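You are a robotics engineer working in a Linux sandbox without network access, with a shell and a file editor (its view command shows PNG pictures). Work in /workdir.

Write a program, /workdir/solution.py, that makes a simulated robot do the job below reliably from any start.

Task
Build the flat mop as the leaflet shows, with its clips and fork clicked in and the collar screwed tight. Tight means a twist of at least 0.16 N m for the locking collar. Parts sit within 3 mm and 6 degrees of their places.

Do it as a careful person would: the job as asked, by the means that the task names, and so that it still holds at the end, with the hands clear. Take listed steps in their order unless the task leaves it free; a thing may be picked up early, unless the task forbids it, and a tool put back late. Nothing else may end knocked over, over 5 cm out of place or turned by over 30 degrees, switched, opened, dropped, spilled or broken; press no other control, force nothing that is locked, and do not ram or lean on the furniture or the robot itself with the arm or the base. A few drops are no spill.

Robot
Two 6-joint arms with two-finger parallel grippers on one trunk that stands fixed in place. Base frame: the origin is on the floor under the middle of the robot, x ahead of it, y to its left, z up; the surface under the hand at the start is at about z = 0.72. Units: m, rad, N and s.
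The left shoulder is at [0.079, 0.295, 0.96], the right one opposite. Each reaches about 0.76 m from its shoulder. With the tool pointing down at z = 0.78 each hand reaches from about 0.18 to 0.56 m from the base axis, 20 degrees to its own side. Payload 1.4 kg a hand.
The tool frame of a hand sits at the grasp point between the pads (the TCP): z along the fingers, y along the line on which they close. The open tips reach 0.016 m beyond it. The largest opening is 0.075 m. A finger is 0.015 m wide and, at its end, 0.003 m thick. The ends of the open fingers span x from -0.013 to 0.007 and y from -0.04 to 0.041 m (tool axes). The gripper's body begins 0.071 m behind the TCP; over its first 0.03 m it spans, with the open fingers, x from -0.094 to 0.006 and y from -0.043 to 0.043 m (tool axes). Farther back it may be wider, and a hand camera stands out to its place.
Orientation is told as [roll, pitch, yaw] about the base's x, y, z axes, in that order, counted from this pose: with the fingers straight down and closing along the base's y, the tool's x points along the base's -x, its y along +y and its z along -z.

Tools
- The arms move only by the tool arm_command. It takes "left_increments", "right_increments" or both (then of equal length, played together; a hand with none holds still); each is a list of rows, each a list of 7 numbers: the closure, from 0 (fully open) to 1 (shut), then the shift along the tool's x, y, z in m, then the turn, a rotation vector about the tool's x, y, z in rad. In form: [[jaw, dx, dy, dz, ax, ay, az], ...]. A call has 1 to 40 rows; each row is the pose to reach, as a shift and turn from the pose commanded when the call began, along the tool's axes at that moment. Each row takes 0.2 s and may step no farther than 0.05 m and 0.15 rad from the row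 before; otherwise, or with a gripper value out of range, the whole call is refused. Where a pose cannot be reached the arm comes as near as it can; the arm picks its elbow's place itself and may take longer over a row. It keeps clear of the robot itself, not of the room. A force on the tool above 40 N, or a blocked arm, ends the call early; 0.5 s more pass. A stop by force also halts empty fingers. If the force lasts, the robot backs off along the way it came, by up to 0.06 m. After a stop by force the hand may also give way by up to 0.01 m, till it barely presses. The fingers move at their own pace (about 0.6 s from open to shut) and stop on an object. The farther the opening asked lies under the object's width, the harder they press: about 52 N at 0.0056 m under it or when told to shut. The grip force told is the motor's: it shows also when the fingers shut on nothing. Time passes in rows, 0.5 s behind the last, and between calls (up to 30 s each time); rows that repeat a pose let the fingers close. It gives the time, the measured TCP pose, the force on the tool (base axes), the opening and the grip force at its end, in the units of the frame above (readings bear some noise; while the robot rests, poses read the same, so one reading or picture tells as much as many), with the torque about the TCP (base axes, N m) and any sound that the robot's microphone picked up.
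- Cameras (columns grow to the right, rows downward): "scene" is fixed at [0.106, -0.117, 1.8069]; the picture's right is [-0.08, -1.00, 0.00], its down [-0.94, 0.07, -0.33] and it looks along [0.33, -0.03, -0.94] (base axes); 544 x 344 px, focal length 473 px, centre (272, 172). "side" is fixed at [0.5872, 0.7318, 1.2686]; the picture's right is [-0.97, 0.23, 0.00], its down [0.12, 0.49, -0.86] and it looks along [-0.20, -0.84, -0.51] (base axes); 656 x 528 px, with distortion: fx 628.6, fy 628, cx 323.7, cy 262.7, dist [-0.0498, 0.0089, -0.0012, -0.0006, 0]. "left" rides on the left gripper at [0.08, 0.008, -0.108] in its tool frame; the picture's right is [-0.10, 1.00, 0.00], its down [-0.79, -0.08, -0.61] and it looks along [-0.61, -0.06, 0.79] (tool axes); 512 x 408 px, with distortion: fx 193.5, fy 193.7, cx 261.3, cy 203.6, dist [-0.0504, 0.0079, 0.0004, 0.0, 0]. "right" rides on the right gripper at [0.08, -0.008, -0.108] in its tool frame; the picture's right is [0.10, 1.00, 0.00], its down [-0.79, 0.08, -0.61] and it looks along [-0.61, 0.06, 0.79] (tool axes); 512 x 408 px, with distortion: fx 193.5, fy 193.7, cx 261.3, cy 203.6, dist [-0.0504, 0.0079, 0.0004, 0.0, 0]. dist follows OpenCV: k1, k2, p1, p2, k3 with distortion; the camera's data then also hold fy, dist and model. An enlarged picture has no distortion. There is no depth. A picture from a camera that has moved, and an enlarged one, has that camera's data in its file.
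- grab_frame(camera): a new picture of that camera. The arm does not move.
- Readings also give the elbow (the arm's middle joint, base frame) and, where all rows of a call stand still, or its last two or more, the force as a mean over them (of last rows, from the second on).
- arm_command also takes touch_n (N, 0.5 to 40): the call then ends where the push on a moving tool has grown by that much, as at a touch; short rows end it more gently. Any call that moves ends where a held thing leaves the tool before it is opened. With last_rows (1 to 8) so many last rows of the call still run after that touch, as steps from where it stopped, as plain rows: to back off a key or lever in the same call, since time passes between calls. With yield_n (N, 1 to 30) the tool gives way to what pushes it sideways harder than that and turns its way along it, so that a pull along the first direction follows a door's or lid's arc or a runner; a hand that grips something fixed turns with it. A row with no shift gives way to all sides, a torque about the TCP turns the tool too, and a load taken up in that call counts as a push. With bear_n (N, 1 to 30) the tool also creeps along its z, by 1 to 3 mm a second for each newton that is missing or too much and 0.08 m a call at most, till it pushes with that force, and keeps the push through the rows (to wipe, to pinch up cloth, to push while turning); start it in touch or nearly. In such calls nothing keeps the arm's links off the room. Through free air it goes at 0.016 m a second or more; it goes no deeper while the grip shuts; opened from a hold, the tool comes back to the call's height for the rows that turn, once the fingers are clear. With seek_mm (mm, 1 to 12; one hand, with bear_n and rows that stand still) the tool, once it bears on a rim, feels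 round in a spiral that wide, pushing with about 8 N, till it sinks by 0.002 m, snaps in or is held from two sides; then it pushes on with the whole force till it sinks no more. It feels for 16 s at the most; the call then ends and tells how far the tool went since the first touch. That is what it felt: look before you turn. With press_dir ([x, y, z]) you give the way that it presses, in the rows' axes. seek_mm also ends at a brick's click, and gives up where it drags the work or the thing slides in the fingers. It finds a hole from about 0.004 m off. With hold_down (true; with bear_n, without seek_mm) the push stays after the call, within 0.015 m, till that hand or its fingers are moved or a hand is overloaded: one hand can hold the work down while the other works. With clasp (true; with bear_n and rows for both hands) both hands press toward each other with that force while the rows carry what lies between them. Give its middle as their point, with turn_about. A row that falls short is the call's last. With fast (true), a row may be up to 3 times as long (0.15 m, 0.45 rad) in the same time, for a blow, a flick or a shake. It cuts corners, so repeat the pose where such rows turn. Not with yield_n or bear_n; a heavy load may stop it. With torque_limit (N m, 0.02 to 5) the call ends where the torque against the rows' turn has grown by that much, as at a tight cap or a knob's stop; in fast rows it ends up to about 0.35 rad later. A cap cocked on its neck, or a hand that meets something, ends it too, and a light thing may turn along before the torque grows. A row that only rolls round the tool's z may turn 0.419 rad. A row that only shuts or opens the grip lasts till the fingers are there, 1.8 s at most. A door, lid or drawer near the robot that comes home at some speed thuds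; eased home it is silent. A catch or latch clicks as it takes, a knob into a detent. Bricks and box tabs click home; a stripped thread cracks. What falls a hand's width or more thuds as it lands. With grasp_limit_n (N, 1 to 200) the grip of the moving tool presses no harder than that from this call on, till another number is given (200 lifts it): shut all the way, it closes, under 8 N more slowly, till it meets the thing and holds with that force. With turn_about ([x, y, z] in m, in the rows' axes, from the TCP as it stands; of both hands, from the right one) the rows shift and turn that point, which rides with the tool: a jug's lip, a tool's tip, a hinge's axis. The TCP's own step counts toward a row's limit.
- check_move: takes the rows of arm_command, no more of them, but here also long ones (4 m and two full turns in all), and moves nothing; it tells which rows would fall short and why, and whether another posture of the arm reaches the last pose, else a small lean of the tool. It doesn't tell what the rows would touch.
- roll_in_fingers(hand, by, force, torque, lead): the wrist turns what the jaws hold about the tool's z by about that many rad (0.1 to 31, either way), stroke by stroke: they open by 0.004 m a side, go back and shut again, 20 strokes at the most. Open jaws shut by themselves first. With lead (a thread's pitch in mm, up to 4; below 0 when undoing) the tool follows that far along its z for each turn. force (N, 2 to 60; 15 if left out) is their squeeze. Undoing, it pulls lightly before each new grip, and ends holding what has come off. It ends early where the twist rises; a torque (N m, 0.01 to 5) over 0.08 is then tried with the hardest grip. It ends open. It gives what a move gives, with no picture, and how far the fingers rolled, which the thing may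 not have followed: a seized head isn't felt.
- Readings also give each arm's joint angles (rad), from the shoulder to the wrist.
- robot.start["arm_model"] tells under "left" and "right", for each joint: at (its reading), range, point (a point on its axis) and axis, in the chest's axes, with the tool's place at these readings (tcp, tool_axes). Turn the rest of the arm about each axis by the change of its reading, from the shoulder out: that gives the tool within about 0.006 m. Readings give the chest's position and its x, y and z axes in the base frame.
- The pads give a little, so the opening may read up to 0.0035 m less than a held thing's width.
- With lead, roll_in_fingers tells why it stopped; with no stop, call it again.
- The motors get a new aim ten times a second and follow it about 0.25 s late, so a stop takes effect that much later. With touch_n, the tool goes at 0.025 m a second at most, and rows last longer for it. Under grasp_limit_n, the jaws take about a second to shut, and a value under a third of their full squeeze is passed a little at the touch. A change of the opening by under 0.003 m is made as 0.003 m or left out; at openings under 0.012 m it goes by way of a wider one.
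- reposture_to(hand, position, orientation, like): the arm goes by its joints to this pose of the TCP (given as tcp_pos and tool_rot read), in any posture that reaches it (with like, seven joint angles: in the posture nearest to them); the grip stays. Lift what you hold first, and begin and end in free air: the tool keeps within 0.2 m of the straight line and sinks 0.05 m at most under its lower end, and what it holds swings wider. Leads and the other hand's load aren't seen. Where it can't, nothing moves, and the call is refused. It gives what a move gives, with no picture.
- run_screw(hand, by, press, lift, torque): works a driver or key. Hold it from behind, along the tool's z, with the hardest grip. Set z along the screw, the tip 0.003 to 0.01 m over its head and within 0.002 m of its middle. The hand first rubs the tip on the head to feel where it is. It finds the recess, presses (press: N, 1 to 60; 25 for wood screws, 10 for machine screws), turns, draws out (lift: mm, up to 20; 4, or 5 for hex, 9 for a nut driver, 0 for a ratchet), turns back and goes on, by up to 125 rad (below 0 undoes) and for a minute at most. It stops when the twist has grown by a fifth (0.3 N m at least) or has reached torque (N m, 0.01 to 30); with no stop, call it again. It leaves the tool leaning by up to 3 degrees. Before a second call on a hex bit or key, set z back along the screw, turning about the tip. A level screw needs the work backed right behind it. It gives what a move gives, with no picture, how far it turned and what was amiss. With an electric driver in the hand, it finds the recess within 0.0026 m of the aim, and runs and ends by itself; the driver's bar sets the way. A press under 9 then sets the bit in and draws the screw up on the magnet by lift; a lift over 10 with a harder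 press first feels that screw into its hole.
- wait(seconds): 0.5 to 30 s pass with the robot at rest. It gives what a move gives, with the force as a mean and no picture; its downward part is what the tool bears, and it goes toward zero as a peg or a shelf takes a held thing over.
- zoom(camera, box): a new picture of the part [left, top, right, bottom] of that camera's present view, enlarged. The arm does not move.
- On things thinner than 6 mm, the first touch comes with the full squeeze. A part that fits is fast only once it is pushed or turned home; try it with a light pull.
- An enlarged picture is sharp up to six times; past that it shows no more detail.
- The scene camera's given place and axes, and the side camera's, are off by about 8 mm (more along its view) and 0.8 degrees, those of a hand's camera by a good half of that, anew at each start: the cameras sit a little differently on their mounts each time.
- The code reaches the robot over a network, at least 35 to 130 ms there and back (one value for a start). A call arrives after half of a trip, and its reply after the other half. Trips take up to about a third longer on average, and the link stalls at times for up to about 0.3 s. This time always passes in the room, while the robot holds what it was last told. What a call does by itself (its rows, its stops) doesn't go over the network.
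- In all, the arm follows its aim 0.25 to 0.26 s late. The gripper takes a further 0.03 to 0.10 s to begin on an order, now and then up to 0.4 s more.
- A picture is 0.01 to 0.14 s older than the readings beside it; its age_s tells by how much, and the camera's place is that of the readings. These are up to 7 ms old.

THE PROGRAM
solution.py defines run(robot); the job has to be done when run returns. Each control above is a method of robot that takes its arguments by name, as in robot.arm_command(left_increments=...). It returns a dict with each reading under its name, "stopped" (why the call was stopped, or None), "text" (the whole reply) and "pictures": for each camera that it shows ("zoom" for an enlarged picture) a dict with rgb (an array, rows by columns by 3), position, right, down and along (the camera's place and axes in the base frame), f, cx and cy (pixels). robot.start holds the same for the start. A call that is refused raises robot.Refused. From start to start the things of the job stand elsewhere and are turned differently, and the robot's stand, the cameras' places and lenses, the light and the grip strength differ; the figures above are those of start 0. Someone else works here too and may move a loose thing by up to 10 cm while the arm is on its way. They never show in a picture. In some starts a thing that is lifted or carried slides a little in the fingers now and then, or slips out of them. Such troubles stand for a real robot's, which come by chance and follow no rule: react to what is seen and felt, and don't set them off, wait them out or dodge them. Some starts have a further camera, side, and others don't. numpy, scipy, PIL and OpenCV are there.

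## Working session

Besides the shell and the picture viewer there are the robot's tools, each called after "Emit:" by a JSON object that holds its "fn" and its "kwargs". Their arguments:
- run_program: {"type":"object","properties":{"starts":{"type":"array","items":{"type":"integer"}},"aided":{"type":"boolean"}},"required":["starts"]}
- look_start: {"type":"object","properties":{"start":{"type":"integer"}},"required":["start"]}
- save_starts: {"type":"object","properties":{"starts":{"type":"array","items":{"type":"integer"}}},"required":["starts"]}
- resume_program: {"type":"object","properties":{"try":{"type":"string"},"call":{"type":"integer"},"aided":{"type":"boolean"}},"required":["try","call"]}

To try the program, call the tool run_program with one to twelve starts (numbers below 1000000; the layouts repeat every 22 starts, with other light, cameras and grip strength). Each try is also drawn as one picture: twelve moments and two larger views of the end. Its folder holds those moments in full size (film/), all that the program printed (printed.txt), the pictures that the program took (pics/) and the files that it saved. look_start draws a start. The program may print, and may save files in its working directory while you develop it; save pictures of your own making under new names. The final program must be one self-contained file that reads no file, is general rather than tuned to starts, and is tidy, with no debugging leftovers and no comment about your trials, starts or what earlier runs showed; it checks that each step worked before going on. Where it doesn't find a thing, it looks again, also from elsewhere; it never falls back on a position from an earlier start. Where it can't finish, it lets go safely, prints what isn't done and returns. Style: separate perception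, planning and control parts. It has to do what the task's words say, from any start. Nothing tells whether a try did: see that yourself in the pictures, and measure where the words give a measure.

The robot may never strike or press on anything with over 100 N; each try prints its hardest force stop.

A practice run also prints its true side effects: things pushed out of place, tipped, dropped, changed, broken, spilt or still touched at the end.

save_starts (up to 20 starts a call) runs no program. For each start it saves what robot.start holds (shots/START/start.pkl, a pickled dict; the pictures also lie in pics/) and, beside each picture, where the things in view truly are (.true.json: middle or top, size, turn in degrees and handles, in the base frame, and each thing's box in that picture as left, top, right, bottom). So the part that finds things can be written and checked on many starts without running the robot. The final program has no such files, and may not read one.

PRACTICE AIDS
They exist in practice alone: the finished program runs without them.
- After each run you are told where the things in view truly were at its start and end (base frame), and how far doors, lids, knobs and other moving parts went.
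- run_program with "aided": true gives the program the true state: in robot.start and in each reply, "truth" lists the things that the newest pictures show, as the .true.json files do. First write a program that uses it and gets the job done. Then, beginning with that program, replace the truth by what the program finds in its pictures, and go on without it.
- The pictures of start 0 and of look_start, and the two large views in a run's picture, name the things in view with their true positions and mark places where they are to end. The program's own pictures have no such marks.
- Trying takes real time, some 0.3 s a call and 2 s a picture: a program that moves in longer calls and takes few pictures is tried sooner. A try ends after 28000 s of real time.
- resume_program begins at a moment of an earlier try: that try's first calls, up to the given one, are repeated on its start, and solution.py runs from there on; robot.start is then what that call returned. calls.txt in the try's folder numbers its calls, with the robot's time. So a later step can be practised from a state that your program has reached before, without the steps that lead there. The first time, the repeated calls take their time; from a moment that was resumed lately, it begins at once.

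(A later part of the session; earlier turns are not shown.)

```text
truly, at the end (base frame, m): mop plate middle [0.353, -0.146, 0.729], turned -2.0 degrees; handle socket middle [0.353, -0.146, 0.783], turned -6.0 degrees; pivot pin middle [0.364, -0.147, 0.762], turned -3.0 degrees; handle tube middle [0.352, -0.146, 0.888], turned 123.0 degrees; cloth clip middle [0.449, -0.127, 0.739], turned -23.0 degrees; cloth clip middle [0.447, -0.173, 0.739], turned 47.0 degrees; cloth clip middle [0.259, -0.119, 0.739], turned -8.0 degrees; cloth clip middle [0.257, -0.165, 0.739], turned -117.0 degrees; swivel fork middle [0.353, -0.146, 0.751], turned 177.0 degrees; locking collar middle [0.353, -0.146, 0.817], turned 72.0 degrees; brown card box right lid wing middle [0.432, 0.371, 0.721], turned to 0.0 degrees (shut 90.0, open 0.0); handle stand middle [0.467, -0.291, 0.745], turned -107.0 degrees; brown card box right back ear middle [0.422, 0.478, 0.721], turned to 0.0 degrees (shut 90.0, open 0.0); brown card box right side middle [0.422, 0.587, 0.721], turned to 0.0 degrees (shut 90.0, open 0.0); brown card box lid middle [0.533, 0.374, 0.721], turned to 0.0 degrees (shut 90.0, open 0.0); brown card box lid flap middle [0.533, 0.275, 0.721], turned to 0.0 degrees (shut 90.0, open 0.0)
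truly, parts that move: brown card box lid flap turns from 90 (shut) to 0 (open) degrees: 0 at the start, 0 to 0 on the way, 0 at the end; brown card box right lid wing turns from 90 (shut) to 0 (open) degrees: 0 at the start, 0 to 0 on the way, 0 at the end; brown card box lid turns from 90 (shut) to 0 (open) degrees: 0 at the start, 0 to 0 on the way, 0 at the end; brown card box right back ear turns from 90 (shut) to 0 (open) degrees: 0 at the start, 0 to 0 on the way, 0 at the end; brown card box right side turns from 90 (shut) to 0 (open) degrees: 0 at the start, 0 to 0 on the way, 0 at the end; brown card box left lid wing turns from 90 (shut) to 0 (open) degrees: 0 at the start, 0 to 0 on the way, 0 at the end; brown card box back wall turns from 90 (shut) to 0 (open) degrees: -0 at the start, -0 to -0 on the way, -0 at the end
The clip has clicked in.
The clip has clicked in.
The clip has clicked in.
The clip has clicked in.
The fork has clicked in.
The socket is on.
The pin is on.
The tube is on.
The collar is on.
The collar has taken a twist of 0.22 N m.
Done.

start 220: the program ran to its end; ended at 1478 s after 883 calls; force stops 0; side effects: none; picture: runs/110_start220/film.png
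truly, at the start (base frame, m): mop plate middle [0.462, -0.093, 0.729], turned -89.0 degrees; handle socket middle [0.645, -0.103, 0.759], turned 95.0 degrees; pivot pin middle [0.448, 0.175, 0.728], turned 70.0 degrees; handle tube middle [0.508, -0.328, 0.834], turned -101.0 degrees; cloth clip middle [0.404, 0.083, 0.73], turned 164.0 degrees; cloth clip middle [0.634, -0.046, 0.73], turned 58.0 degrees; cloth clip middle [0.571, 0.072, 0.73], turned -161.0 degrees; cloth clip middle [0.392, 0.265, 0.73], turned -153.0 degrees; swivel fork middle [0.546, 0.167, 0.736], turned -36.0 degrees; locking collar middle [0.511, -0.432, 0.733], turned 143.0 degrees; handle stand middle [0.508, -0.328, 0.745], turned -101.0 degrees; brown card box right lid wing middle [0.432, 0.421, 0.721], turned to 0.0 degrees (shut 90.0, open 0.0); brown card box lid flap middle [0.533, 0.325, 0.721], turned to 0.0 degrees (shut 90.0, open 0.0); brown card box lid middle [0.533, 0.424, 0.721], turned to 0.0 degrees (shut 90.0, open 0.0); brown card box right back ear middle [0.422, 0.528, 0.721], turned to 0.0 degrees (shut 90.0, open 0.0); brown card box left lid wing middle [0.634, 0.421, 0.721], turned to 0.0 degrees (shut 90.0, open 0.0)
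truly, at the end (base frame, m): mop plate middle [0.463, -0.091, 0.729], turned -89.0 degrees; handle socket middle [0.463, -0.091, 0.783], turned 89.0 degrees; pivot pin middle [0.463, -0.102, 0.762], turned -88.0 degrees; handle tube middle [0.463, -0.091, 0.888], turned -73.0 degrees; cloth clip middle [0.439, 0.004, 0.739], turned -128.0 degrees; cloth clip middle [0.441, -0.186, 0.739], turned 155.0 degrees; cloth clip middle [0.485, 0.004, 0.739], turned 137.0 degrees; cloth clip middle [0.487, -0.186, 0.739], turned -61.0 degrees; swivel fork middle [0.463, -0.091, 0.751], turned 92.0 degrees; locking collar middle [0.463, -0.091, 0.817], turned 3.0 degrees; brown card box right lid wing middle [0.432, 0.421, 0.721], turned to 0.0 degrees (shut 90.0, open 0.0); brown card box right back ear middle [0.422, 0.528, 0.721], turned to 0.0 degrees (shut 90.0, open 0.0); handle stand middle [0.507, -0.328, 0.745], turned -101.0 degrees; brown card box lid flap middle [0.533, 0.325, 0.721], turned to 0.0 degrees (shut 90.0, open 0.0); brown card box lid middle [0.533, 0.424, 0.721], turned to 0.0 degrees (shut 90.0, open 0.0); brown card box right side middle [0.422, 0.637, 0.721], turned to 0.0 degrees (shut 90.0, open 0.0)
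truly, parts that move: brown card box right lid wing turns from 90 (shut) to 0 (open) degrees: 0 at the start, 0 to 0 on the way, 0 at the end; brown card box lid flap turns from 90 (shut) to 0 (open) degrees: 0 at the start, 0 to 0 on the way, 0 at the end; brown card box lid turns from 90 (shut) to 0 (open) degrees: 0 at the start, 0 to 0 on the way, 0 at the end; brown card box right back ear turns from 90 (shut) to 0 (open) degrees: 0 at the start, 0 to 0 on the way, 0 at the end; brown card box left lid wing turns from 90 (shut) to 0 (open) degrees: 0 at the start, 0 to 0 on the way, 0 at the end; brown card box right side turns from 90 (shut) to 0 (open) degrees: 0 at the start, 0 to 0 on the way, 0 at the end; brown card box back wall turns from 90 (shut) to 0 (open) degrees: -0 at the start, -0 to -0 on the way, -0 at the end; brown card box left back ear turns from 90 (shut) to 0 (open) degrees: 0 at the start, 0 to 0 on the way, 0 at the end
The clip has clicked in.
The clip has clicked in.
The clip has clicked in.
The clip has clicked in.
The fork has clicked in.
The socket is on.
The pin is on.
The tube is on.
The collar is on.
The collar has taken a twist of 0.24 N m.
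Done.

start 221: the program ran to its end; ended at 1575 s after 908 calls; force stops 0; side effects: none; picture: runs/110_start221/film.png
truly, at the start (base frame, m): mop plate middle [0.397, 0.024, 0.729], turned 4.0 degrees; handle socket middle [0.461, -0.096, 0.759], turned -173.0 degrees; pivot pin middle [0.461, -0.404, 0.728], turned -160.0 degrees; handle tube middle [0.426, -0.32, 0.834], turned -110.0 degrees; cloth clip middle [0.517, -0.094, 0.73], turned -105.0 degrees; cloth clip middle [0.4, 0.238, 0.73], turned 35.0 degrees; cloth clip middle [0.58, -0.03, 0.73], turned 121.0 degrees; cloth clip middle [0.587, -0.136, 0.73], turned 141.0 degrees; swivel fork middle [0.578, 0.166, 0.736], turned 140.0 degrees; locking collar middle [0.562, -0.285, 0.733], turned -62.0 degrees; handle stand middle [0.426, -0.32, 0.745], turned -110.0 degrees; brown card box lid flap middle [0.533, 0.325, 0.721], turned to 0.0 degrees (shut 90.0, open 0.0); brown card box right lid wing middle [0.432, 0.421, 0.721], turned to 0.0 degrees (shut 90.0, open 0.0)
truly, at the end (base frame, m): mop plate middle [0.393, 0.023, 0.729], turned 3.0 degrees; handle socket middle [0.393, 0.023, 0.783], turned -180.0 degrees; pivot pin middle [0.404, 0.023, 0.762], turned 4.0 degrees; handle tube middle [0.393, 0.023, 0.888], turned -23.0 degrees; cloth clip middle [0.489, 0.005, 0.739], turned -46.0 degrees; cloth clip middle [0.486, 0.051, 0.739], turned -112.0 degrees; cloth clip middle [0.297, 0.04, 0.739], turned -25.0 degrees; cloth clip middle [0.299, -0.006, 0.739], turned -88.0 degrees; swivel fork middle [0.393, 0.023, 0.751], turned 3.0 degrees; locking collar middle [0.393, 0.023, 0.817], turned -71.0 degrees; handle stand middle [0.426, -0.32, 0.745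], turned -110.0 degrees; brown card box right lid wing middle [0.432, 0.421, 0.721], turned to 0.0 degrees (shut 90.0, open 0.0); brown card box right back ear middle [0.422, 0.528, 0.721], turned to 0.0 degrees (shut 90.0, open 0.0); brown card box lid flap middle [0.533, 0.325, 0.721], turned to 0.0 degrees (shut 90.0, open 0.0); brown card box lid middle [0.533, 0.424, 0.721], turned to 0.0 degrees (shut 90.0, open 0.0); brown card box right side middle [0.422, 0.637, 0.721], turned to 0.0 degrees (shut 90.0, open 0.0)
truly, parts that move: brown card box lid flap turns from 90 (shut) to 0 (open) degrees: 0 at the start, 0 to 0 on the way, 0 at the end; brown card box right lid wing turns from 90 (shut) to 0 (open) degrees: 0 at the start, 0 to 0 on the way, 0 at the end; brown card box right back ear turns from 90 (shut) to 0 (open) degrees: 0 at the start, 0 to 0 on the way, 0 at the end; brown card box lid turns from 90 (shut) to 0 (open) degrees: 0 at the start, 0 to 0 on the way, 0 at the end; brown card box left lid wing turns from 90 (shut) to 0 (open) degrees: 0 at the start, 0 to 0 on the way, 0 at the end; brown card box right side turns from 90 (shut) to 0 (open) degrees: 0 at the start, 0 to 0 on the way, 0 at the end; brown card box back wall turns from 90 (shut) to 0 (open) degrees: -0 at the start, -0 to -0 on the way, -0 at the end
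The clip has clicked in.
The clip has clicked in.
The clip has clicked in.
The clip has clicked in.
The fork has clicked in.
The socket is on.
The pin is on.
The tube is on.
The collar is on.
The collar has taken a twist of 0.23 N m.
Done.

start 223: the program ran to its end; ended at 1341 s after 851 calls; force stops 0; side effects: none; picture: runs/110_start223/film.png
truly, at the start (base frame, m): mop plate middle [0.403, -0.062, 0.729], turned 23.0 degrees; handle socket middle [0.653, -0.113, 0.759], turned -150.0 degrees; pivot pin middle [0.33, -0.218, 0.728], turned 58.0 degrees; handle tube middle [0.451, -0.297, 0.834], turned -61.0 degrees; cloth clip middle [0.364, 0.097, 0.73], turned 165.0 degrees; cloth clip middle [0.349, 0.241, 0.73], turned -179.0 degrees; cloth clip middle [0.501, 0.12, 0.73], turned 24.0 degrees; cloth clip middle [0.586, 0.044, 0.73], turned -141.0 degrees; swivel fork middle [0.517, 0.207, 0.736], turned -153.0 degrees; locking collar middle [0.637, -0.04, 0.733], turned -137.0 degrees; brown card box right lid wing middle [0.432, 0.471, 0.721], turned to 0.0 degrees (shut 90.0, open 0.0); brown card box right back ear middle [0.422, 0.578, 0.721], turned to 0.0 degrees (shut 90.0, open 0.0); handle stand middle [0.451, -0.297, 0.745], turned -61.0 degrees; brown card box right side middle [0.422, 0.687, 0.721], turned to 0.0 degrees (shut 90.0, open 0.0); brown card box lid middle [0.533, 0.474, 0.721], turned to 0.0 degrees (shut 90.0, open 0.0); brown card box lid flap middle [0.533, 0.375, 0.721], turned to 0.0 degrees (shut 90.0, open 0.0)
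truly, at the end (base frame, m): mop plate middle [0.401, -0.065, 0.729], turned 22.0 degrees; handle socket middle [0.401, -0.065, 0.783], turned -161.0 degrees; pivot pin middle [0.411, -0.061, 0.762], turned 22.0 degrees; handle tube middle [0.401, -0.065, 0.888], turned -49.0 degrees; cloth clip middle [0.497, -0.051, 0.739], turned -75.0 degrees; cloth clip middle [0.304, -0.079, 0.739], turned -136.0 degrees; cloth clip middle [0.321, -0.122, 0.739], turned -10.0 degrees; cloth clip middle [0.48, -0.008, 0.739], turned -99.0 degrees; swivel fork middle [0.401, -0.065, 0.751], turned -158.0 degrees; locking collar middle [0.401, -0.065, 0.817], turned -68.0 degrees; handle stand middle [0.451, -0.297, 0.745], turned -61.0 degrees; brown card box right lid wing middle [0.432, 0.471, 0.721], turned to 0.0 degrees (shut 90.0, open 0.0); brown card box right back ear middle [0.422, 0.578, 0.721], turned to 0.0 degrees (shut 90.0, open 0.0); brown card box lid flap middle [0.533, 0.375, 0.721], turned to 0.0 degrees (shut 90.0, open 0.0); brown card box lid middle [0.533, 0.474, 0.721], turned to 0.0 degrees (shut 90.0, open 0.0)
truly, parts that move: brown card box right lid wing turns from 90 (shut) to 0 (open) degrees: 0 at the start, 0 to 0 on the way, 0 at the end; brown card box right back ear turns from 90 (shut) to 0 (open) degrees: 0 at the start, 0 to 0 on the way, 0 at the end; brown card box right side turns from 90 (shut) to 0 (open) degrees: 0 at the start, 0 to 0 on the way, 0 at the end; brown card box lid turns from 90 (shut) to 0 (open) degrees: 0 at the start, 0 to 0 on the way, 0 at the end; brown card box lid flap turns from 90 (shut) to 0 (open) degrees: 0 at the start, 0 to 0 on the way, 0 at the end; brown card box left lid wing turns from 90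 (shut) to 0 (open) degrees: 0 at the start, 0 to 0 on the way, 0 at the end; brown card box back wall turns from 90 (shut) to 0 (open) degrees: -0 at the start, -0 to -0 on the way, -0 at the end
The clip has clicked in.
The clip has clicked in.
The clip has clicked in.
The clip has clicked in.
The fork has clicked in.
The socket is on.
The pin is on.
The tube is on.
The collar is on.
The collar has taken a twist of 0.22 N m.
Done.

start 224: the program ran to its end; ended at 1522 s after 898 calls; force stops 0; side effects: none; picture: runs/110_start224/film.png
truly, at the start (base frame, m): mop plate middle [0.327, -0.039, 0.729], turned 84.0 degrees; handle socket middle [0.417, -0.226, 0.759], turned -175.0 degrees; pivot pin middle [0.534, -0.099, 0.728], turned -76.0 degrees; handle tube middle [0.57, -0.392, 0.834], turned -75.0 degrees; cloth clip middle [0.567, -0.214, 0.73], turned -41.0 degrees; cloth clip middle [0.364, 0.199, 0.73], turned 118.0 degrees; cloth clip middle [0.68, 0.001, 0.73], turned -25.0 degrees; cloth clip middle [0.599, -0.056, 0.73], turned 176.0 degrees; swivel fork middle [0.487, -0.194, 0.736], turned 62.0 degrees; locking collar middle [0.575, -0.298, 0.733], turned -55.0 degrees; brown card box lid flap middle [0.533, 0.275, 0.721], turned to 0.0 degrees (shut 90.0, open 0.0); brown card box right lid wing middle [0.432, 0.371, 0.721], turned to 0.0 degrees (shut 90.0, open 0.0)
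truly, at the end (base frame, m): mop plate middle [0.325, -0.042, 0.729], turned 84.0 degrees; handle socket middle [0.325, -0.042, 0.783], turned 81.0 degrees; pivot pin middle [0.327, -0.03, 0.762], turned 84.0 degrees; handle tube middle [0.325, -0.042, 0.888], turned 111.0 degrees; cloth clip middle [0.338, -0.139, 0.739], turned 65.0 degrees; cloth clip middle [0.359, 0.05, 0.739], turned 16.0 degrees; cloth clip middle [0.292, -0.134, 0.739], turned 59.0 degrees; cloth clip middle [0.313, 0.055, 0.739], turned 51.0 degrees; swivel fork middle [0.325, -0.042, 0.751], turned 84.0 degrees; locking collar middle [0.325, -0.042, 0.817], turned -106.0 degrees; brown card box right lid wing middle [0.432, 0.371, 0.721], turned to 0.0 degrees (shut 90.0, open 0.0); brown card box right back ear middle [0.422, 0.478, 0.721], turned to 0.0 degrees (shut 90.0, open 0.0); brown card box right side middle [0.422, 0.587, 0.721], turned to 0.0 degrees (shut 90.0, open 0.0); brown card box lid middle [0.533, 0.374, 0.721], turned to 0.0 degrees (shut 90.0, open 0.0); brown card box lid flap middle [0.533, 0.275, 0.721], turned to 0.0 degrees (shut 90.0, open 0.0); handle stand middle [0.569, -0.392, 0.745], turned -75.0 degrees
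truly, parts that move: brown card box lid flap turns from 90 (shut) to 0 (open) degrees: 0 at the start, 0 to 0 on the way, 0 at the end; brown card box right lid wing turns from 90 (shut) to 0 (open) degrees: 0 at the start, 0 to 0 on the way, 0 at the end; brown card box right back ear turns from 90 (shut) to 0 (open) degrees: 0 at the start, 0 to 0 on the way, 0 at the end; brown card box lid turns from 90 (shut) to 0 (open) degrees: 0 at the start, 0 to 0 on the way, 0 at the end; brown card box right side turns from 90 (shut) to 0 (open) degrees: 0 at the start, 0 to 0 on the way, 0 at the end; brown card box back wall turns from 90 (shut) to 0 (open) degrees: -0 at the start, -0 to -0 on the way, -0 at the end; brown card box left lid wing turns from 90 (shut) to 0 (open) degrees: 0 at the start, 0 to 0 on the way, 0 at the end
The clip has clicked in.
The clip has clicked in.
The clip has clicked in.
The clip has clicked in.
The fork has clicked in.
The socket is on.
The pin is on.
The tube is on.
The collar is on.
The collar has taken a twist of 0.24 N m.
Done.

start 225: the program ran to its end; ended at 1354 s after 818 calls; force stops 0; side effects: none; picture: runs/110_start225/film.png
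truly, at the start (base frame, m): mop plate middle [0.41, -0.107, 0.729], turned -168.0 degrees; handle socket middle [0.645, -0.304, 0.759], turned -56.0 degrees; pivot pin middle [0.613, -0.089, 0.728], turned -143.0 degrees; handle tube middle [0.481, -0.281, 0.834], turned -56.0 degrees; cloth clip middle [0.5, 0.135, 0.73], turned -147.0 degrees; cloth clip middle [0.541, 0.057, 0.73], turned 12.0 degrees; cloth clip middle [0.621, 0.057, 0.73], turned -107.0 degrees; cloth clip middle [0.575, 0.197, 0.73], turned -5.0 degrees; swivel fork middle [0.367, 0.061, 0.736], turned 71.0 degrees; locking collar middle [0.305, -0.239, 0.733], turned -25.0 degrees; handle stand middle [0.481, -0.281, 0.745], turned -56.0 degrees; brown card box lid flap middle [0.533, 0.375, 0.721], turned to 0.0 degrees (shut 90.0, open 0.0); brown card box right lid wing middle [0.432, 0.471, 0.721], turned to 0.0 degrees (shut 90.0, open 0.0); brown card box lid middle [0.533, 0.474, 0.721], turned to 0.0 degrees (shut 90.0, open 0.0)
truly, at the end (base frame, m): mop plate middle [0.408, -0.108, 0.729], turned -168.0 degrees; handle socket middle [0.408, -0.108, 0.783], turned 9.0 degrees; pivot pin middle [0.419, -0.106, 0.762], turned 12.0 degrees; handle tube middle [0.408, -0.108, 0.888], turned -12.0 degrees; cloth clip middle [0.506, -0.111, 0.739], turned 48.0 degrees; cloth clip middle [0.32, -0.15, 0.739], turned 12.0 degrees; cloth clip middle [0.311, -0.105, 0.739], turned 176.0 degrees; cloth clip middle [0.497, -0.066, 0.739], turned -36.0 degrees; swivel fork middle [0.408, -0.108, 0.751], turned 12.0 degrees; locking collar middle [0.408, -0.108, 0.817], turned -94.0 degrees; brown card box right lid wing middle [0.432, 0.471, 0.721], turned to 0.0 degrees (shut 90.0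, open 0.0); handle stand middle [0.481, -0.281, 0.745], turned -56.0 degrees; brown card box right back ear middle [0.422, 0.578, 0.721], turned to 0.0 degrees (shut 90.0, open 0.0); brown card box lid flap middle [0.533, 0.375, 0.721], turned to 0.0 degrees (shut 90.0, open 0.0); brown card box lid middle [0.533, 0.474, 0.721], turned to 0.0 degrees (shut 90.0, open 0.0)
truly, parts that move: brown card box lid flap turns from 90 (shut) to 0 (open) degrees: 0 at the start, 0 to 0 on the way, 0 at the end; brown card box right lid wing turns from 90 (shut) to 0 (open) degrees: 0 at the start, 0 to 0 on the way, 0 at the end; brown card box lid turns from 90 (shut) to 0 (open) degrees: 0 at the start, 0 to 0 on the way, 0 at the end; brown card box right back ear turns from 90 (shut) to 0 (open) degrees: 0 at the start, 0 to 0 on the way, 0 at the end; brown card box left lid wing turns from 90 (shut) to 0 (open) degrees: 0 at the start, 0 to 0 on the way, 0 at the end; brown card box back wall turns from 90 (shut) to 0 (open) degrees: -0 at the start, -0 to -0 on the way, -0 at the end
The clip has clicked in.
The clip has clicked in.
The clip has clicked in.
The clip has clicked in.
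The fork has clicked in.
The socket is on.
The pin is on.
The tube is on.
The collar is on.
The collar has taken a twist of 0.23 N m.
Done.

start 226: the program ran to its end; ended at 3176 s after 1926 calls; force stops 0; side effects: none; picture: runs/110_start226/film.png
truly, at the start (base frame, m): mop plate middle [0.381, -0.115, 0.729], turned 94.0 degrees; handle socket middle [0.628, -0.184, 0.759], turned 112.0 degrees; pivot pin middle [0.631, -0.264, 0.728], turned 134.0 degrees; handle tube middle [0.573, -0.366, 0.834], turned -100.0 degrees; cloth clip middle [0.566, 0.207, 0.73], turned 59.0 degrees; cloth clip middle [0.406, 0.22, 0.73], turned -93.0 degrees; cloth clip middle [0.542, 0.095, 0.73], turned 176.0 degrees; cloth clip middle [0.479, -0.163, 0.73], turned -109.0 degrees; swivel fork middle [0.373, 0.114, 0.736], turned 57.0 degrees; locking collar middle [0.404, -0.406, 0.733], turned 50.0 degrees; brown card box right lid wing middle [0.432, 0.371, 0.721], turned to 0.0 degrees (shut 90.0, open 0.0); brown card box lid flap middle [0.533, 0.275, 0.721], turned to 0.0 degrees (shut 90.0, open 0.0); handle stand middle [0.573, -0.366, 0.745], turned -100.0 degrees; brown card box lid middle [0.533, 0.374, 0.721], turned to 0.0 degrees (shut 90.0, open 0.0); brown card box right back ear middle [0.422, 0.478, 0.721], turned to 0.0 degrees (shut 90.0, open 0.0)
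truly, at the end (base frame, m): mop plate middle [0.382, -0.124, 0.729], turned 91.0 degrees; handle socket middle [0.382, -0.123, 0.784], turned 91.0 degrees; pivot pin middle [0.383, -0.134, 0.763], turned -89.0 degrees; handle tube middle [0.382, -0.123, 0.889], turned -165.0 degrees; cloth clip middle [0.358, -0.029, 0.739], turned 88.0 degrees; cloth clip middle [0.407, -0.218, 0.739], turned -65.0 degrees; cloth clip middle [0.404, -0.028, 0.739], turned -48.0 degrees; cloth clip middle [0.361, -0.219, 0.739], turned 157.0 degrees; swivel fork middle [0.382, -0.123, 0.752], turned 91.0 degrees; locking collar middle [0.382, -0.123, 0.818], turned -110.0 degrees; brown card box right lid wing middle [0.432, 0.371, 0.721], turned to 0.0 degrees (shut 90.0, open 0.0); brown card box right back ear middle [0.422, 0.478, 0.721], turned to 0.0 degrees (shut 90.0, open 0.0); brown card box right side middle [0.422, 0.587, 0.721], turned to 0.0 degrees (shut 90.0, open 0.0); brown card box lid middle [0.533, 0.374, 0.721], turned to 0.0 degrees (shut 90.0, open 0.0); brown card box lid flap middle [0.533, 0.275, 0.721], turned to 0.0 degrees (shut 90.0, open 0.0); handle stand middle [0.572, -0.366, 0.745], turned -100.0 degrees
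truly, parts that move: brown card box right lid wing turns from 90 (shut) to 0 (open) degrees: 0 at the start, 0 to 0 on the way, 0 at the end; brown card box lid flap turns from 90 (shut) to 0 (open) degrees: 0 at the start, 0 to 0 on the way, 0 at the end; brown card box lid turns from 90 (shut) to 0 (open) degrees: 0 at the start, 0 to 0 on the way, 0 at the end; brown card box right back ear turns from 90 (shut) to 0 (open) degrees: 0 at the start, 0 to 0 on the way, 0 at the end; brown card box right side turns from 90 (shut) to 0 (open) degrees: 0 at the start, 0 to 0 on the way, 0 at the end; brown card box back wall turns from 90 (shut) to 0 (open) degrees: -0 at the start, -0 to -0 on the way, -0 at the end; brown card box left lid wing turns from 90 (shut) to 0 (open) degrees: 0 at the start, 0 to 0 on the way, 0 at the end; brown card box left back ear turns from 90 (shut) to 0 (open) degrees: 0 at the start, 0 to 0 on the way, 0 at the end
The clip has clicked in.
The clip has clicked in.
The clip has clicked in.
The clip has clicked in.
The fork has clicked in.
Trouble: the socket is not in its seat.
The socket is on.
The pin is on.
Trouble: the tube does not go in.
Trouble: the tube does not go in.
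Trouble: the tube does not go in.
Trouble: the tube does not go in.
The tube is on.
The collar is on.
The collar has taken a twist of 0.22 N m.
Not done: click the fork in

start 244: the program ran to its end; ended at 1648 s after 977 calls; force stops 0; side effects: none; picture: runs/110_start244/film.png
truly, at the start (base frame, m): mop plate middle [0.344, -0.077, 0.729], turned 164.0 degrees; handle socket middle [0.305, -0.205, 0.759], turned -100.0 degrees; pivot pin middle [0.41, 0.112, 0.728], turned -94.0 degrees; handle tube middle [0.563, -0.331, 0.834], turned -55.0 degrees; cloth clip middle [0.443, 0.187, 0.73], turned 107.0 degrees; cloth clip middle [0.54, -0.062, 0.73], turned -99.0 degrees; cloth clip middle [0.506, 0.059, 0.73], turned -36.0 degrees; cloth clip middle [0.643, 0.147, 0.73], turned -79.0 degrees; swivel fork middle [0.727, 0.165, 0.736], turned 65.0 degrees; locking collar middle [0.342, -0.33, 0.733], turned -22.0 degrees; handle stand middle [0.563, -0.331, 0.745], turned -55.0 degrees; brown card box lid flap middle [0.533, 0.325, 0.721], turned to 0.0 degrees (shut 90.0, open 0.0); brown card box right lid wing middle [0.432, 0.421, 0.721], turned to 0.0 degrees (shut 90.0, open 0.0)
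truly, at the end (base frame, m): mop plate middle [0.344, -0.078, 0.729], turned 163.0 degrees; handle socket middle [0.343, -0.078, 0.783], turned -19.0 degrees; pivot pin middle [0.354, -0.081, 0.762], turned -16.0 degrees; handle tube middle [0.343, -0.078, 0.888], turned -23.0 degrees; cloth clip middle [0.246, -0.072, 0.739], turned -17.0 degrees; cloth clip middle [0.428, -0.128, 0.739], turned -153.0 degrees; cloth clip middle [0.259, -0.028, 0.739], turned -19.0 degrees; cloth clip middle [0.441, -0.084, 0.739], turned -76.0 degrees; swivel fork middle [0.344, -0.078, 0.751], turned -16.0 degrees; locking collar middle [0.343, -0.078, 0.817], turned 9.0 degrees; brown card box right lid wing middle [0.432, 0.421, 0.721], turned to 0.0 degrees (shut 90.0, open 0.0); brown card box right back ear middle [0.422, 0.528, 0.721], turned to 0.0 degrees (shut 90.0, open 0.0); brown card box lid flap middle [0.533, 0.325, 0.721], turned to 0.0 degrees (shut 90.0, open 0.0); brown card box lid middle [0.533, 0.424, 0.721], turned to 0.0 degrees (shut 90.0, open 0.0); handle stand middle [0.562, -0.331, 0.745], turned -55.0 degrees
truly, parts that move: brown card box lid flap turns from 90 (shut) to 0 (open) degrees: 0 at the start, 0 to 0 on the way, 0 at the end; brown card box right lid wing turns from 90 (shut) to 0 (open) degrees: 0 at the start, 0 to 0 on the way, 0 at the end; brown card box right back ear turns from 90 (shut) to 0 (open) degrees: 0 at the start, 0 to 0 on the way, 0 at the end; brown card box lid turns from 90 (shut) to 0 (open) degrees: 0 at the start, 0 to 0 on the way, 0 at the end; brown card box left lid wing turns from 90 (shut) to 0 (open) degrees: 0 at the start, 0 to 0 on the way, 0 at the end; brown card box left back ear turns from 90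 (shut) to 0 (open) degrees: 0 at the start, 0 to 0 on the way, 0 at the end; brown card box back wall turns from 90 (shut) to 0 (open) degrees: -0 at the start, -0 to -0 on the way, -0 at the end
The clip has clicked in.
The clip has clicked in.
The clip has clicked in.
The clip has clicked in.
Trouble: the fork is not where it was.
The fork has clicked in.
The socket is on.
The pin is on.
The tube is on.
The collar is on.
The collar has taken a twist of 0.22 N m.
Done.

start 266: the program ran to its end; ended at 1391 s after 846 calls; force stops 0; side effects: none; picture: runs/110_start266/film.png
truly, at the start (base frame, m): mop plate middle [0.344, -0.077, 0.729], turned 164.0 degrees; handle socket middle [0.305, -0.205, 0.759], turned -100.0 degrees; pivot pin middle [0.41, 0.112, 0.728], turned -94.0 degrees; handle tube middle [0.563, -0.331, 0.834], turned -55.0 degrees; cloth clip middle [0.443, 0.187, 0.73], turned 107.0 degrees; cloth clip middle [0.54, -0.062, 0.73], turned -99.0 degrees; cloth clip middle [0.506, 0.059, 0.73], turned -36.0 degrees; cloth clip middle [0.643, 0.147, 0.73], turned -79.0 degrees; swivel fork middle [0.727, 0.165, 0.736], turned 65.0 degrees; locking collar middle [0.342, -0.33, 0.733], turned -22.0 degrees; brown card box right lid wing middle [0.432, 0.421, 0.721], turned to 0.0 degrees (shut 90.0, open 0.0); brown card box lid flap middle [0.533, 0.325, 0.721], turned to 0.0 degrees (shut 90.0, open 0.0)
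truly, at the end (base frame, m): mop plate middle [0.342, -0.078, 0.729], turned 163.0 degrees; handle socket middle [0.342, -0.078, 0.783], turned -19.0 degrees; pivot pin middle [0.353, -0.082, 0.762], turned -16.0 degrees; handle tube middle [0.342, -0.078, 0.888], turned -20.0 degrees; cloth clip middle [0.244, -0.073, 0.739], turned -2.0 degrees; cloth clip middle [0.44, -0.084, 0.739], turned -112.0 degrees; cloth clip middle [0.258, -0.029, 0.739], turned -23.0 degrees; cloth clip middle [0.426, -0.128, 0.739], turned -78.0 degrees; swivel fork middle [0.342, -0.078, 0.751], turned -16.0 degrees; locking collar middle [0.342, -0.078, 0.817], turned 179.0 degrees; brown card box right lid wing middle [0.432, 0.421, 0.721], turned to 0.0 degrees (shut 90.0, open 0.0); brown card box right back ear middle [0.422, 0.528, 0.721], turned to 0.0 degrees (shut 90.0, open 0.0); brown card box lid flap middle [0.533, 0.325, 0.721], turned to 0.0 degrees (shut 90.0, open 0.0); brown card box lid middle [0.533, 0.424, 0.721], turned to 0.0 degrees (shut 90.0, open 0.0); handle stand middle [0.564, -0.331, 0.745], turned -55.0 degrees
truly, parts that move: brown card box right lid wing turns from 90 (shut) to 0 (open) degrees: 0 at the start, 0 to 0 on the way, 0 at the end; brown card box lid flap turns from 90 (shut) to 0 (open) degrees: 0 at the start, 0 to 0 on the way, 0 at the end; brown card box right back ear turns from 90 (shut) to 0 (open) degrees: 0 at the start, 0 to 0 on the way, 0 at the end; brown card box lid turns from 90 (shut) to 0 (open) degrees: 0 at the start, 0 to 0 on the way, 0 at the end; brown card box left lid wing turns from 90 (shut) to 0 (open) degrees: 0 at the start, 0 to 0 on the way, 0 at the end; brown card box back wall turns from 90 (shut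) to 0 (open) degrees: -0 at the start, -0 to -0 on the way, -0 at the end; brown card box left back ear turns from 90 (shut) to 0 (open) degrees: 0 at the start, 0 to 0 on the way, 0 at the end
The clip has clicked in.
The clip has clicked in.
The clip has clicked in.
The clip has clicked in.
The fork has clicked in.
The socket is on.
The pin is on.
The tube is on.
The collar is on.
The collar has taken a twist of 0.22 N m.
Done.
```

```bash
cd /workdir; cmp solution.py final_110.py && echo same; cat src/j_fitter.py
```

```text
same
# =============================================================================
# Control: fitting the parts
# =============================================================================

SNAPPING = CLIP, FORK
HOPS = [mm((0, 0), (1.4, 0), (-1.4, 0)), mm((0, 0), (2.8, 0), (-2.8, 0), (0, 1.3), (0, -1.3)),
        mm((1.4, 1.3), (-1.4, -1.3), (1.4, -1.3), (-1.4, 1.3))]
SINGLE_HOPS = [[hop] for hop in mm((0, 0), (1.7, 0), (-1.7, 0), (0, 1.2), (0, -1.2), (3.2, 0), (-3.2, 0), (0, 0))]
PIN_LEANS = [axis * 2.3 * DEG for axis in (0 * Z, Z, -Z, -Y, Y)]
STRIDE, PIN_WEIGHT = 4 * MM, 2.0
COLLAR_HOPS = [mm((0, 0))] * 3


@dataclass
class Fitting:
    """A part that has been let go in its seat, and whether it has been found to be home."""
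    step: Step
    seat: np.ndarray
    secured: bool = False


class Fitter(Worker):
    """Puts parts into their seats."""

    def __init__(self, robot):
        super().__init__(robot)
        self.last = None

    def lacking(self, step, seat):
        """How far the held part still has to go to a seat's pose, by the arm's readings."""
        return (seat - self.arms[self.load.hand].tool @ self.load.pose)[:3, 3] @ seat[:3, :3] @ step.way

    def advance(self, step, seat, depth, pace=0.003):
        """Moves the held part along its way till it should have entered that deep; gives how deep it has."""
        arm, way = self.arms[self.load.hand], seat[:3, :3] @ step.way
        arm.slide(shift((self.lacking(step, seat) - step.depth + depth) * way) @ arm.tool, pace)
        return step.depth - self.lacking(step, seat)

    def line_up(self, step, visit, tolerance=0.55 * MM):
        """Brings the held part by sight to just before its seat; gives the seat's pose and the approach."""
        arm, before = self.arms[visit.hand], shift(-(step.depth + HOVER) * step.way)
        seat = step.kind.twin_near(self.world.plate @ visit.station.seat, visit.pose)
        tip = step.way * (step.kind.hull.corners @ step.way).max()
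        way = seat[:3, :3] @ step.way
        target = shift(-6 * MM * way) @ seat @ before @ inv(self.load.pose)
        self.go(arm.hand, shift(-0.008 * way) @ target)
        approach, planned = Approach(arm, target, way), self.load
        for attempt in range(5):
            approach.settle(target, 0.45 * MM if attempt else np.inf, apply(self.load.pose, tip))
            close_up = self.check_load(also=[apply(seat @ before, tip) + 0.012 * way])
            plate = sight_plate(self.cameras, self.world, arm.hand, 0 if attempt else 0.01, [close_up], self.load)
            part = arm.tool @ self.load.pose
            seat = step.kind.twin_near(plate @ visit.station.seat, part)
            target = seat @ before @ inv(self.load.pose)
            miss = apply(inv(seat @ before) @ part, tip) - tip
            aside, lean = np.linalg.norm(np.cross(miss, step.way)), np.linalg.norm(gap(part, seat)[3:])
            note("line", attempt, miss * 1000, gap(part, seat)[3:] / DEG)
            home = step.kind.twin_near(self.world.plate @ visit.station.seat, part) @ inv(self.load.pose)
            self.check_room(planned, home)
            if aside < tolerance * (1 + attempt / 4) and lean < 1.5 * DEG and abs(miss @ step.way) < 2 * MM:
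                break
        return seat, approach

    def line_up_collar(self, step, visit):
        """Brings the collar over the tube, whose top it would hide from there and is so seen from beside it."""
        arm, before = self.arms[visit.hand], shift((step.depth + HOVER) * Z)
        top = apply(self.world.plate @ TUBE_SEAT, TUBE_LENGTH * Z)
        look = beside(self.space(arm.hand), visit.pose @ before @ inv(self.load.pose), self.load, top)
        self.go(arm.hand, shift(0.01 * Z) @ look)
        approach, planned = Approach(arm, look, -Z), self.load
        approach.settle(look)
        view = self.check_load(also=[top - 0.04 * Z, *around(top, 0.015)])
        plate = self.world.plate
        with suppress(Trouble):
            plate = sight_plate(self.cameras, self.world, arm.hand, 0.01, (), self.load)
        view.camera = self.cameras.pose(arm.hand)
        tube = sight_tube(view, plate @ TUBE_SEAT, Thing(COLLAR, arm.tool @ self.load.pose).solids)
        seat = COLLAR.twin_near(tube @ inv(TUBE_SEAT) @ COLLAR_SEAT, visit.pose)
        target = seat @ before @ inv(self.load.pose)
        self.check_room(planned, seat @ inv(self.load.pose))
        arm.slide(shift(0.008 * Z) @ target)
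        approach.settle(target, 0.5 * MM)
        return seat, approach

    def probe(self, step, seat, depth=12 * MM):
        """Tries the held part in the opening that it stands before; gives the seat's pose if it goes in that deep."""
        arm, entered = self.arms[self.load.hand], self.advance(step, seat, depth)
        note("IN", step.kind.name, "entered", entered * 1000, "of", depth * 1000, arm.push)
        if entered < depth - 5 * MM:
            arm.exert(4 * seat[:3, :3] @ step.way, apply(arm.tool, PADS))
            entered = step.depth - self.lacking(step, seat)
            note("  nudged", entered * 1000, arm.push)
        return seat if entered > depth - 6.5 * MM else None

    def probe_tube(self, step, seat):
        """Tries the tube in the socket and looks where its foot has got to, as the rim may swing it aside."""
        if self.probe(step, seat) is None:
            return None
        self.check_load()
        foot = (inv(seat) @ self.arms[self.load.hand].tool @ self.load.pose)[:3, 3]
        note("FOOT", foot * 1000)
        return seat if np.hypot(*foot[:2]) < 8 * MM and foot[2] < step.depth - 3 * MM else None

    def centre_collar(self, seat, tolerance, guess):
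        """Moves the collar aside till the tube is seen in its middle.

        A camera that looks from the side can't tell how far off they are; that way, the tool goes to a guessed place.
        """
        arm, tube = self.arms[self.load.hand], seat @ inv(COLLAR_SEAT) @ TUBE_SEAT
        blind = blind_way(arm.tool)
        for _ in range(4):
            view = self.check_load()
            collar, miss = arm.tool @ self.load.pose, 0 * Z
            with suppress(Trouble):
                seen = (sight_shoulder if blind.any() else sight_knob)(view, tube, collar)
                miss = (seen - apply(collar, COLLAR_LIP * Z)) * (1, 1, 0)
            note("  knob", miss * 1000)
            miss += blind * (blind @ (guess - apply(arm.tool, PADS) - miss))
            if np.linalg.norm(miss) < tolerance:
                return
            arm.slide(shift(miss) @ arm.tool)

    def probe_collar(self, step, seat):
        """Lowers the collar over the knob and then over the tube's shoulder, on which its lip may land."""
        arm = self.arms[self.load.hand]
        start = apply(arm.tool, PADS)
        for depth in mm(14, 28):
            if self.probe(step, seat, depth) is None:
                return None
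            self.centre_collar(seat, 1.2 * MM, start)
        for hop in mm(0, 2.5, -2.5, 4.5, -4.5):
            self.advance(step, seat, 37 * MM)
            self.centre_collar(seat, 0.6 * MM, start + hop * blind_way(arm.tool))
            if self.probe(step, seat, 53 * MM) is not None:
                return seat
            arm.relax()
        return None

    def feed(self, arm, plate, home, way, weight=0.0):
        """Moves the tool along a way to a pose, both in the plate's frame; gives the plate's pose and the way left.

        The tool bears down with a weight, and its push grows while it lags. The light plate gives way to a little
        more, so each stride is checked by sight. In the first one, the joints' play looks like such a slide.
        """
        force, plates, lefts = weight / 2, [plate], [np.inf, (home - inv(plate) @ arm.tool)[:3, 3] @ way]
        while lefts[-1] > 0 and force < 3 + weight and np.linalg.norm(gap(plates[0], plate)[:3]) < 0.012:
            ahead, before = plate[:3, :3] @ way, arm.tool
            arm.exert(force * ahead - weight * Z, apply(before, PADS), plate @ shift((STRIDE - lefts[-1]) * way) @ home)
            self.world.calibration.loosen_plate(3 * MM)
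            with suppress(Trouble):
                plate = sight_plate(self.cameras, self.world, arm.hand, 0.012, (), self.load)
            plates.append(plate)
            lefts.append((home - inv(plate) @ arm.tool)[:3, 3] @ way)
            note("FEED", force, "left", lefts[-1] * 1000, "slid", gap(plates[0], plate)[:3] @ ahead * 1000, arm.push @ plate[:3, :3], gap(home, inv(plate) @ arm.tool)[[1, 2, 4, 5]] * (1000, 1000, 1 / DEG, 1 / DEG))
            force = max(force + 1 - gap(before, arm.tool)[:3] @ ahead / STRIDE, 0)
            dragged = len(plates) > 3 and gap(plates[-3], plate)[:3] @ ahead > 0.7 * STRIDE
            if lefts[-3] - lefts[-1] < STRIDE / 2 and (dragged or force > 2 * weight or lefts[-1] < STRIDE):
                break
        return plate, lefts[-1]

    def probe_pin(self, step, seat):
        """Feeds the pin through the holes, leaning it anew where it misses the far one or sticks, or else out again.

        Gives the seat if it stays in. Once past the first rim it bears down: if it lifts the plate, it takes it along.
        """
        arm = self.arms[self.load.hand]
        on_plate = min(step.seats, key=lambda T: np.linalg.norm(gap(self.world.plate @ T, seat)))
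        way, home = on_plate[:3, :3] @ step.way, shift(self.lacking(step, seat) * step.way) @ inv(seat) @ arm.tool
        outside = shift(-(step.depth + HOVER) * way) @ on_plate @ home
        plate, left = self.feed(arm, seat @ inv(on_plate), shift((HOVER + 5 * MM) * way) @ outside, way)
        if left > 3 * MM:
            return None
        for lean in PIN_LEANS:
            leaning = on_plate @ turn(lean)
            plate, left = self.feed(arm, plate, leaning @ home, leaning[:3, :3] @ step.way, PIN_WEIGHT)
            if left < 4 * MM:
                return plate @ on_plate
            arm.relax()
            note("lean after", lean / DEG)
            leaving = left > 15 * MM or lean is PIN_LEANS[-1]
            back = outside if leaving else shift(-(left + 6 * MM) * way) @ on_plate @ home
            plate, left = self.feed(arm, plate, back, -way, PIN_WEIGHT)
            if leaving and left < HOVER + 3 * MM:
                return None
        return plate @ on_plate

    def enter(self, step, visit):
        """Feels for the opening: a part that lands on the rim is lifted and tried a little aside. Gives the seat."""
        arm = self.arms[visit.hand]
        probe = {PIN: self.probe_pin, TUBE: self.probe_tube, COLLAR: self.probe_collar}.get(step.kind, self.probe)
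        for hops in {PIN: SINGLE_HOPS, TUBE: SINGLE_HOPS, COLLAR: COLLAR_HOPS}.get(step.kind, HOPS):
            seat, approach = (self.line_up_collar if step.kind is COLLAR else self.line_up)(step, visit)
            start = arm.tool
            across = start[:3, 1] * np.copysign(1, start[:3, 1] @ seat[:3, 1])
            sideways = np.c_[unit(np.cross(across, approach.way)), across]
            for hop in hops:
                if hop.any():
                    note("hop", hop * 1000)
                    approach.settle(shift(sideways @ hop) @ start, 0.5 * MM)
                with arm.way_back():
                    entered = probe(step, seat)
                if entered is not None:
                    return entered
                arm.relax()
                arm.slide(shift(-0.004 * approach.way) @ start, 0.004)
            self.world.calibration.loosen_plate(2 * MM)
        raise Trouble(f"the {step.kind.name} does not go in")

    def lower_socket(self, step, seat):
        """Lowers the socket to the fork's floor, past the low walls on which it may land."""
        arm = self.arms[self.load.hand]
        start, lacks = arm.tool, []
        for aside in mm(0, 2.5, -2.5, 4.5, -4.5, 0):
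            if lacks:
                arm.slide(shift(aside * seat[:3, 1]) @ start, 0.003)
            self.advance(step, seat, step.depth + 2 * MM)
            arm.exert(-5 * Z, apply(arm.tool, PADS))
            lacks.append(self.lacking(step, seat))
            note("LACK", aside * 1000, lacks[-1] * 1000, arm.push)
            arm.relax()
            if lacks[-1] < max(2.3 * MM, lacks[0] - 3.5 * MM):
                break

    def bear(self, arm, point, forces):
        """Presses down harder and harder till there is a click."""
        for force in forces:
            if self.link.latched or not arm.exert(-force * Z, apply(arm.tool, point)):
                break
            note("PRESS", force, apply(arm.tool, point) * 1000, arm.push, self.link.latched)
        arm.relax()

    def press(self, step, seat, short=0.0):
        """Pushes on a part that lies that far short of its seat, with the fingertips or by a pinch; gives the hand."""
        visit = plan_press(self.world, step, seat)
        arm, on_plate = self.arms[visit.hand], inv(self.world.plate) @ visit.tool
        way = visit.pose[:3, :3] @ step.way
        self.park(other_hand(arm.hand))
        arm.open_to(visit.grasp.width)
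        self.go(arm.hand, shift(0.025 * Z - (short + 0.015) * way) @ visit.tool)
        approach = Approach(arm, visit.tool, way)
        approach.settle(shift(0.012 * Z - (short + 0.013) * way) @ visit.tool)
        plate = sight_plate(self.cameras, self.world, arm.hand, 0.01)
        approach.settle(shift(-(short + 0.012) * way) @ plate @ on_plate, 1 * MM)
        with arm.way_back(visit.grasp.width):
            if step is LEVELLING:
                arm.slide(shift(2 * MM * way) @ plate @ on_plate, 0.002)
                arm.exert(2 * way, apply(arm.tool, FINGER_REACH * Z))
                arm.relax()
            elif step.kind is PIN:
                self.feed(arm, plate, shift(2 * MM * way @ plate[:3, :3]) @ on_plate, way @ plate[:3, :3])
                arm.relax()
            else:
                arm.slide(shift(4 * MM * way) @ plate @ on_plate, 0.003)
                arm.open_to(0 if step.kind is SOCKET else visit.grasp.width)
                self.bear(arm, FINGER_REACH * Z, (8, 16, 22, 28, 34))
                arm.open_to(visit.grasp.width)
        arm.slide(shift(-0.025 * way) @ arm.tool, 0.008)
        return arm.hand

    def push_in(self, step, seat):
        """Takes the held part from the opening to the end of its way."""
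        arm, way = self.arms[self.load.hand], seat[:3, :3] @ step.way
        if step.kind is SOCKET:
            return self.lower_socket(step, seat)
        if step.kind is not PIN and self.lacking(step, seat) > 2 * MM:
            self.advance(step, seat, *((step.depth - 0.02, 0.005) if step.kind is COLLAR else (step.depth + 2 * MM,)))
        note("LACK", self.lacking(step, seat) * 1000, arm.push)
        if step.kind in SNAPPING:
            return self.bear(arm, PADS, (9, 14, 18, 22))
        arm.exert((2 if step.kind is PIN else 5) * way, apply(arm.tool, PADS))
        note("LACK", self.lacking(step, seat) * 1000, arm.push, self.link.latched)
        arm.relax()

    def insert(self, step, visit):
        """Takes the held part to its seat, pushes it in and lets it go."""
        arm = self.arms[visit.hand]
        if step.kind in SNAPPING:
            self.link.latched = False
        seat = self.enter(step, visit)
        try:
            self.push_in(step, seat)
        except Trouble as trouble:
            print(f"While the {step.kind.name} went in, {trouble}.")
            arm.relax()
        self.world.built.append((step.kind, visit.station.seat))
        self.last = Fitting(step, visit.station.seat)
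        self.let_go()

    def inspect(self, step, seat, hand=None, looks=3):
        """A fitted part's pose in its seat's frame, as a hand sees it from where it is or from elsewhere; or None."""
        world = self.world
        middle = apply(world.plate @ seat, step.kind.middle)
        across = (world.plate @ seat)[:3, :3] @ step.way * (step.kind is PIN)
        for left in reversed(range(looks)):
            if not hand or abs(unit(middle - self.cameras.pose(hand)[:3, 3]) @ across) > ACROSS:
                hand = self.look_at(middle, (0.16, 0.2, 0.25, 0.3, 0.36, 0.45), across=across)
            world.calibration.loosen_plate(3 * MM)
            try:
                plate = sight_plate(self.cameras, world, hand, 0.02)
            except Trouble:
                if not left:
                    raise
                hand = None
                continue
            view = self.cameras.look(hand, around(apply(plate @ seat, step.kind.hull.corners), 0.012))
            others = [Thing(kind, plate @ at) for kind, at in [(PLATE, np.eye(4))] + world.built if at is not seat]
            blockers = [solid for thing in others + world.loose + [world.stand] for solid in thing.solids]
            fit = sight_seated(view, step, plate @ seat, blockers)
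            _seated(view, step, plate @ seat, fit, blockers)
            if fit.score > 0.35:
                return inv(plate @ seat) @ fit.pose
            hand = None
        return None

    def secure(self, hand=None):
        """Sees to it that the part fitted last is home. One that can't be got there counts as loose again."""
        fitting = self.last
        step, seat = fitting.step, fitting.seat
        for attempt in range(4):
            clicked = step.kind in SNAPPING and self.link.latched
            off = self.inspect(step, seat, hand, 1 if clicked else 3)
            short = np.inf if off is None else -off[:3, 3] @ step.way
            needs_push = 1.8 * MM < short < 12 * MM if step.kind is PIN else step.kind in SNAPPING and not clicked
            if off is None or attempt == 3 or not needs_push:
                break
            hand = self.press(step, seat, max(short, 0))
        no_socket = step.kind is PIN and self.inspect(STEP_OF[SOCKET], SOCKET_SEAT, hand) is None
        fitting.secured = not no_socket and (clicked or short < step.slack)
        if fitting.secured:
            print(f"The {step.kind.name} has clicked in." if clicked else f"The {step.kind.name} is on.")
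            return self.refasten() if step.kind in (SOCKET, PIN, TUBE) else None
        self.unfit(step, off)
        if step.kind is PIN and off is not None:
            self.draw_pin(fitting)
        if no_socket:
            self.unfit(STEP_OF[SOCKET], None)
            raise Trouble("the socket has fallen out of the fork")
        if off is None or step.kind is PIN:
            raise Trouble(f"the {step.kind.name} is not in its seat")

    def draw_pin(self, fitting):
        """Grips a pin that has not gone home, levels it and draws it out. If that fails, it counts as fitted again."""
        world, step, seat, pin = self.world, fitting.step, fitting.seat, self.world.loose[-1]
        try:
            if not any(self.grip(plan_pick(world, step, pin), pin) for _ in range(2)):
                raise Trouble("the pin does not stay where it is")
            arm = self.arms[self.load.hand]
            plate = sight_plate(self.cameras, world, arm.hand, 0.012, [self.check_load()], self.load)
            off = inv(plate @ seat) @ arm.tool @ self.load.pose
            level = turn(X * rotvec(off[:3, :3])) @ inv(self.load.pose)
            arm.slide(plate @ seat @ shift(X * off[:3, 3]) @ level, 0.002)
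            outside = seat @ shift(-(step.depth + 0.01) * X) @ level
            _, left = self.feed(arm, plate, outside, -seat[:3, 0], PIN_WEIGHT)
            arm.relax()
            if left > 7 * MM:
                raise Trouble("the pin sticks in the fork")
        except Trouble:
            world.built.append((PIN, seat))
            self.last = fitting
            if self.load:
                self.let_go()
            raise

    def dress_pin(self):
        """Pushes the pin home if it has crept out, and presses on its head till that turns no further."""
        step, hand, before = STEP_OF[PIN], None, np.inf
        seat = next(at for kind, at in self.world.built if kind is PIN)
        for attempt in range(8):
            off = self.inspect(step, seat, hand)
            if off is None:
                raise Trouble("the pin is not in its seat")
            short, roll = -off[0, 3], wrap(rotvec(off[:3, :3])[0], np.pi / 2)
            if short > 1.3 * MM:
                hand, before = self.press(step, seat, short), np.inf
            elif abs(roll) > 8 * DEG or abs(roll - before) > (1 + attempt) * 1.1 * DEG:
                hand, before = self.press(LEVELLING, seat, 3 * MM), roll
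            else:
                return
        raise Trouble("the pin does not stay square in its seat")

    def unfit(self, step, off):
        """Counts the part fitted last as loose again; off is its pose in its seat's frame, if that is known."""
        self.last, T = None, self.world.plate @ self.world.built.pop()[1]
        if off is not None:
            out = -(step.depth + off[:3, 3] @ step.way + 0.01) * (T @ off)[:3, :3] @ step.way
            self.world.loose.append(Thing(step.kind, T @ off, out=out))

    def refasten(self):
        """If the fork has been heard to come loose, presses it back in through the socket."""
        for _ in range(2):
            if not self.link.latched:
                self.press(STEP_OF[SOCKET], SOCKET_SEAT)
```

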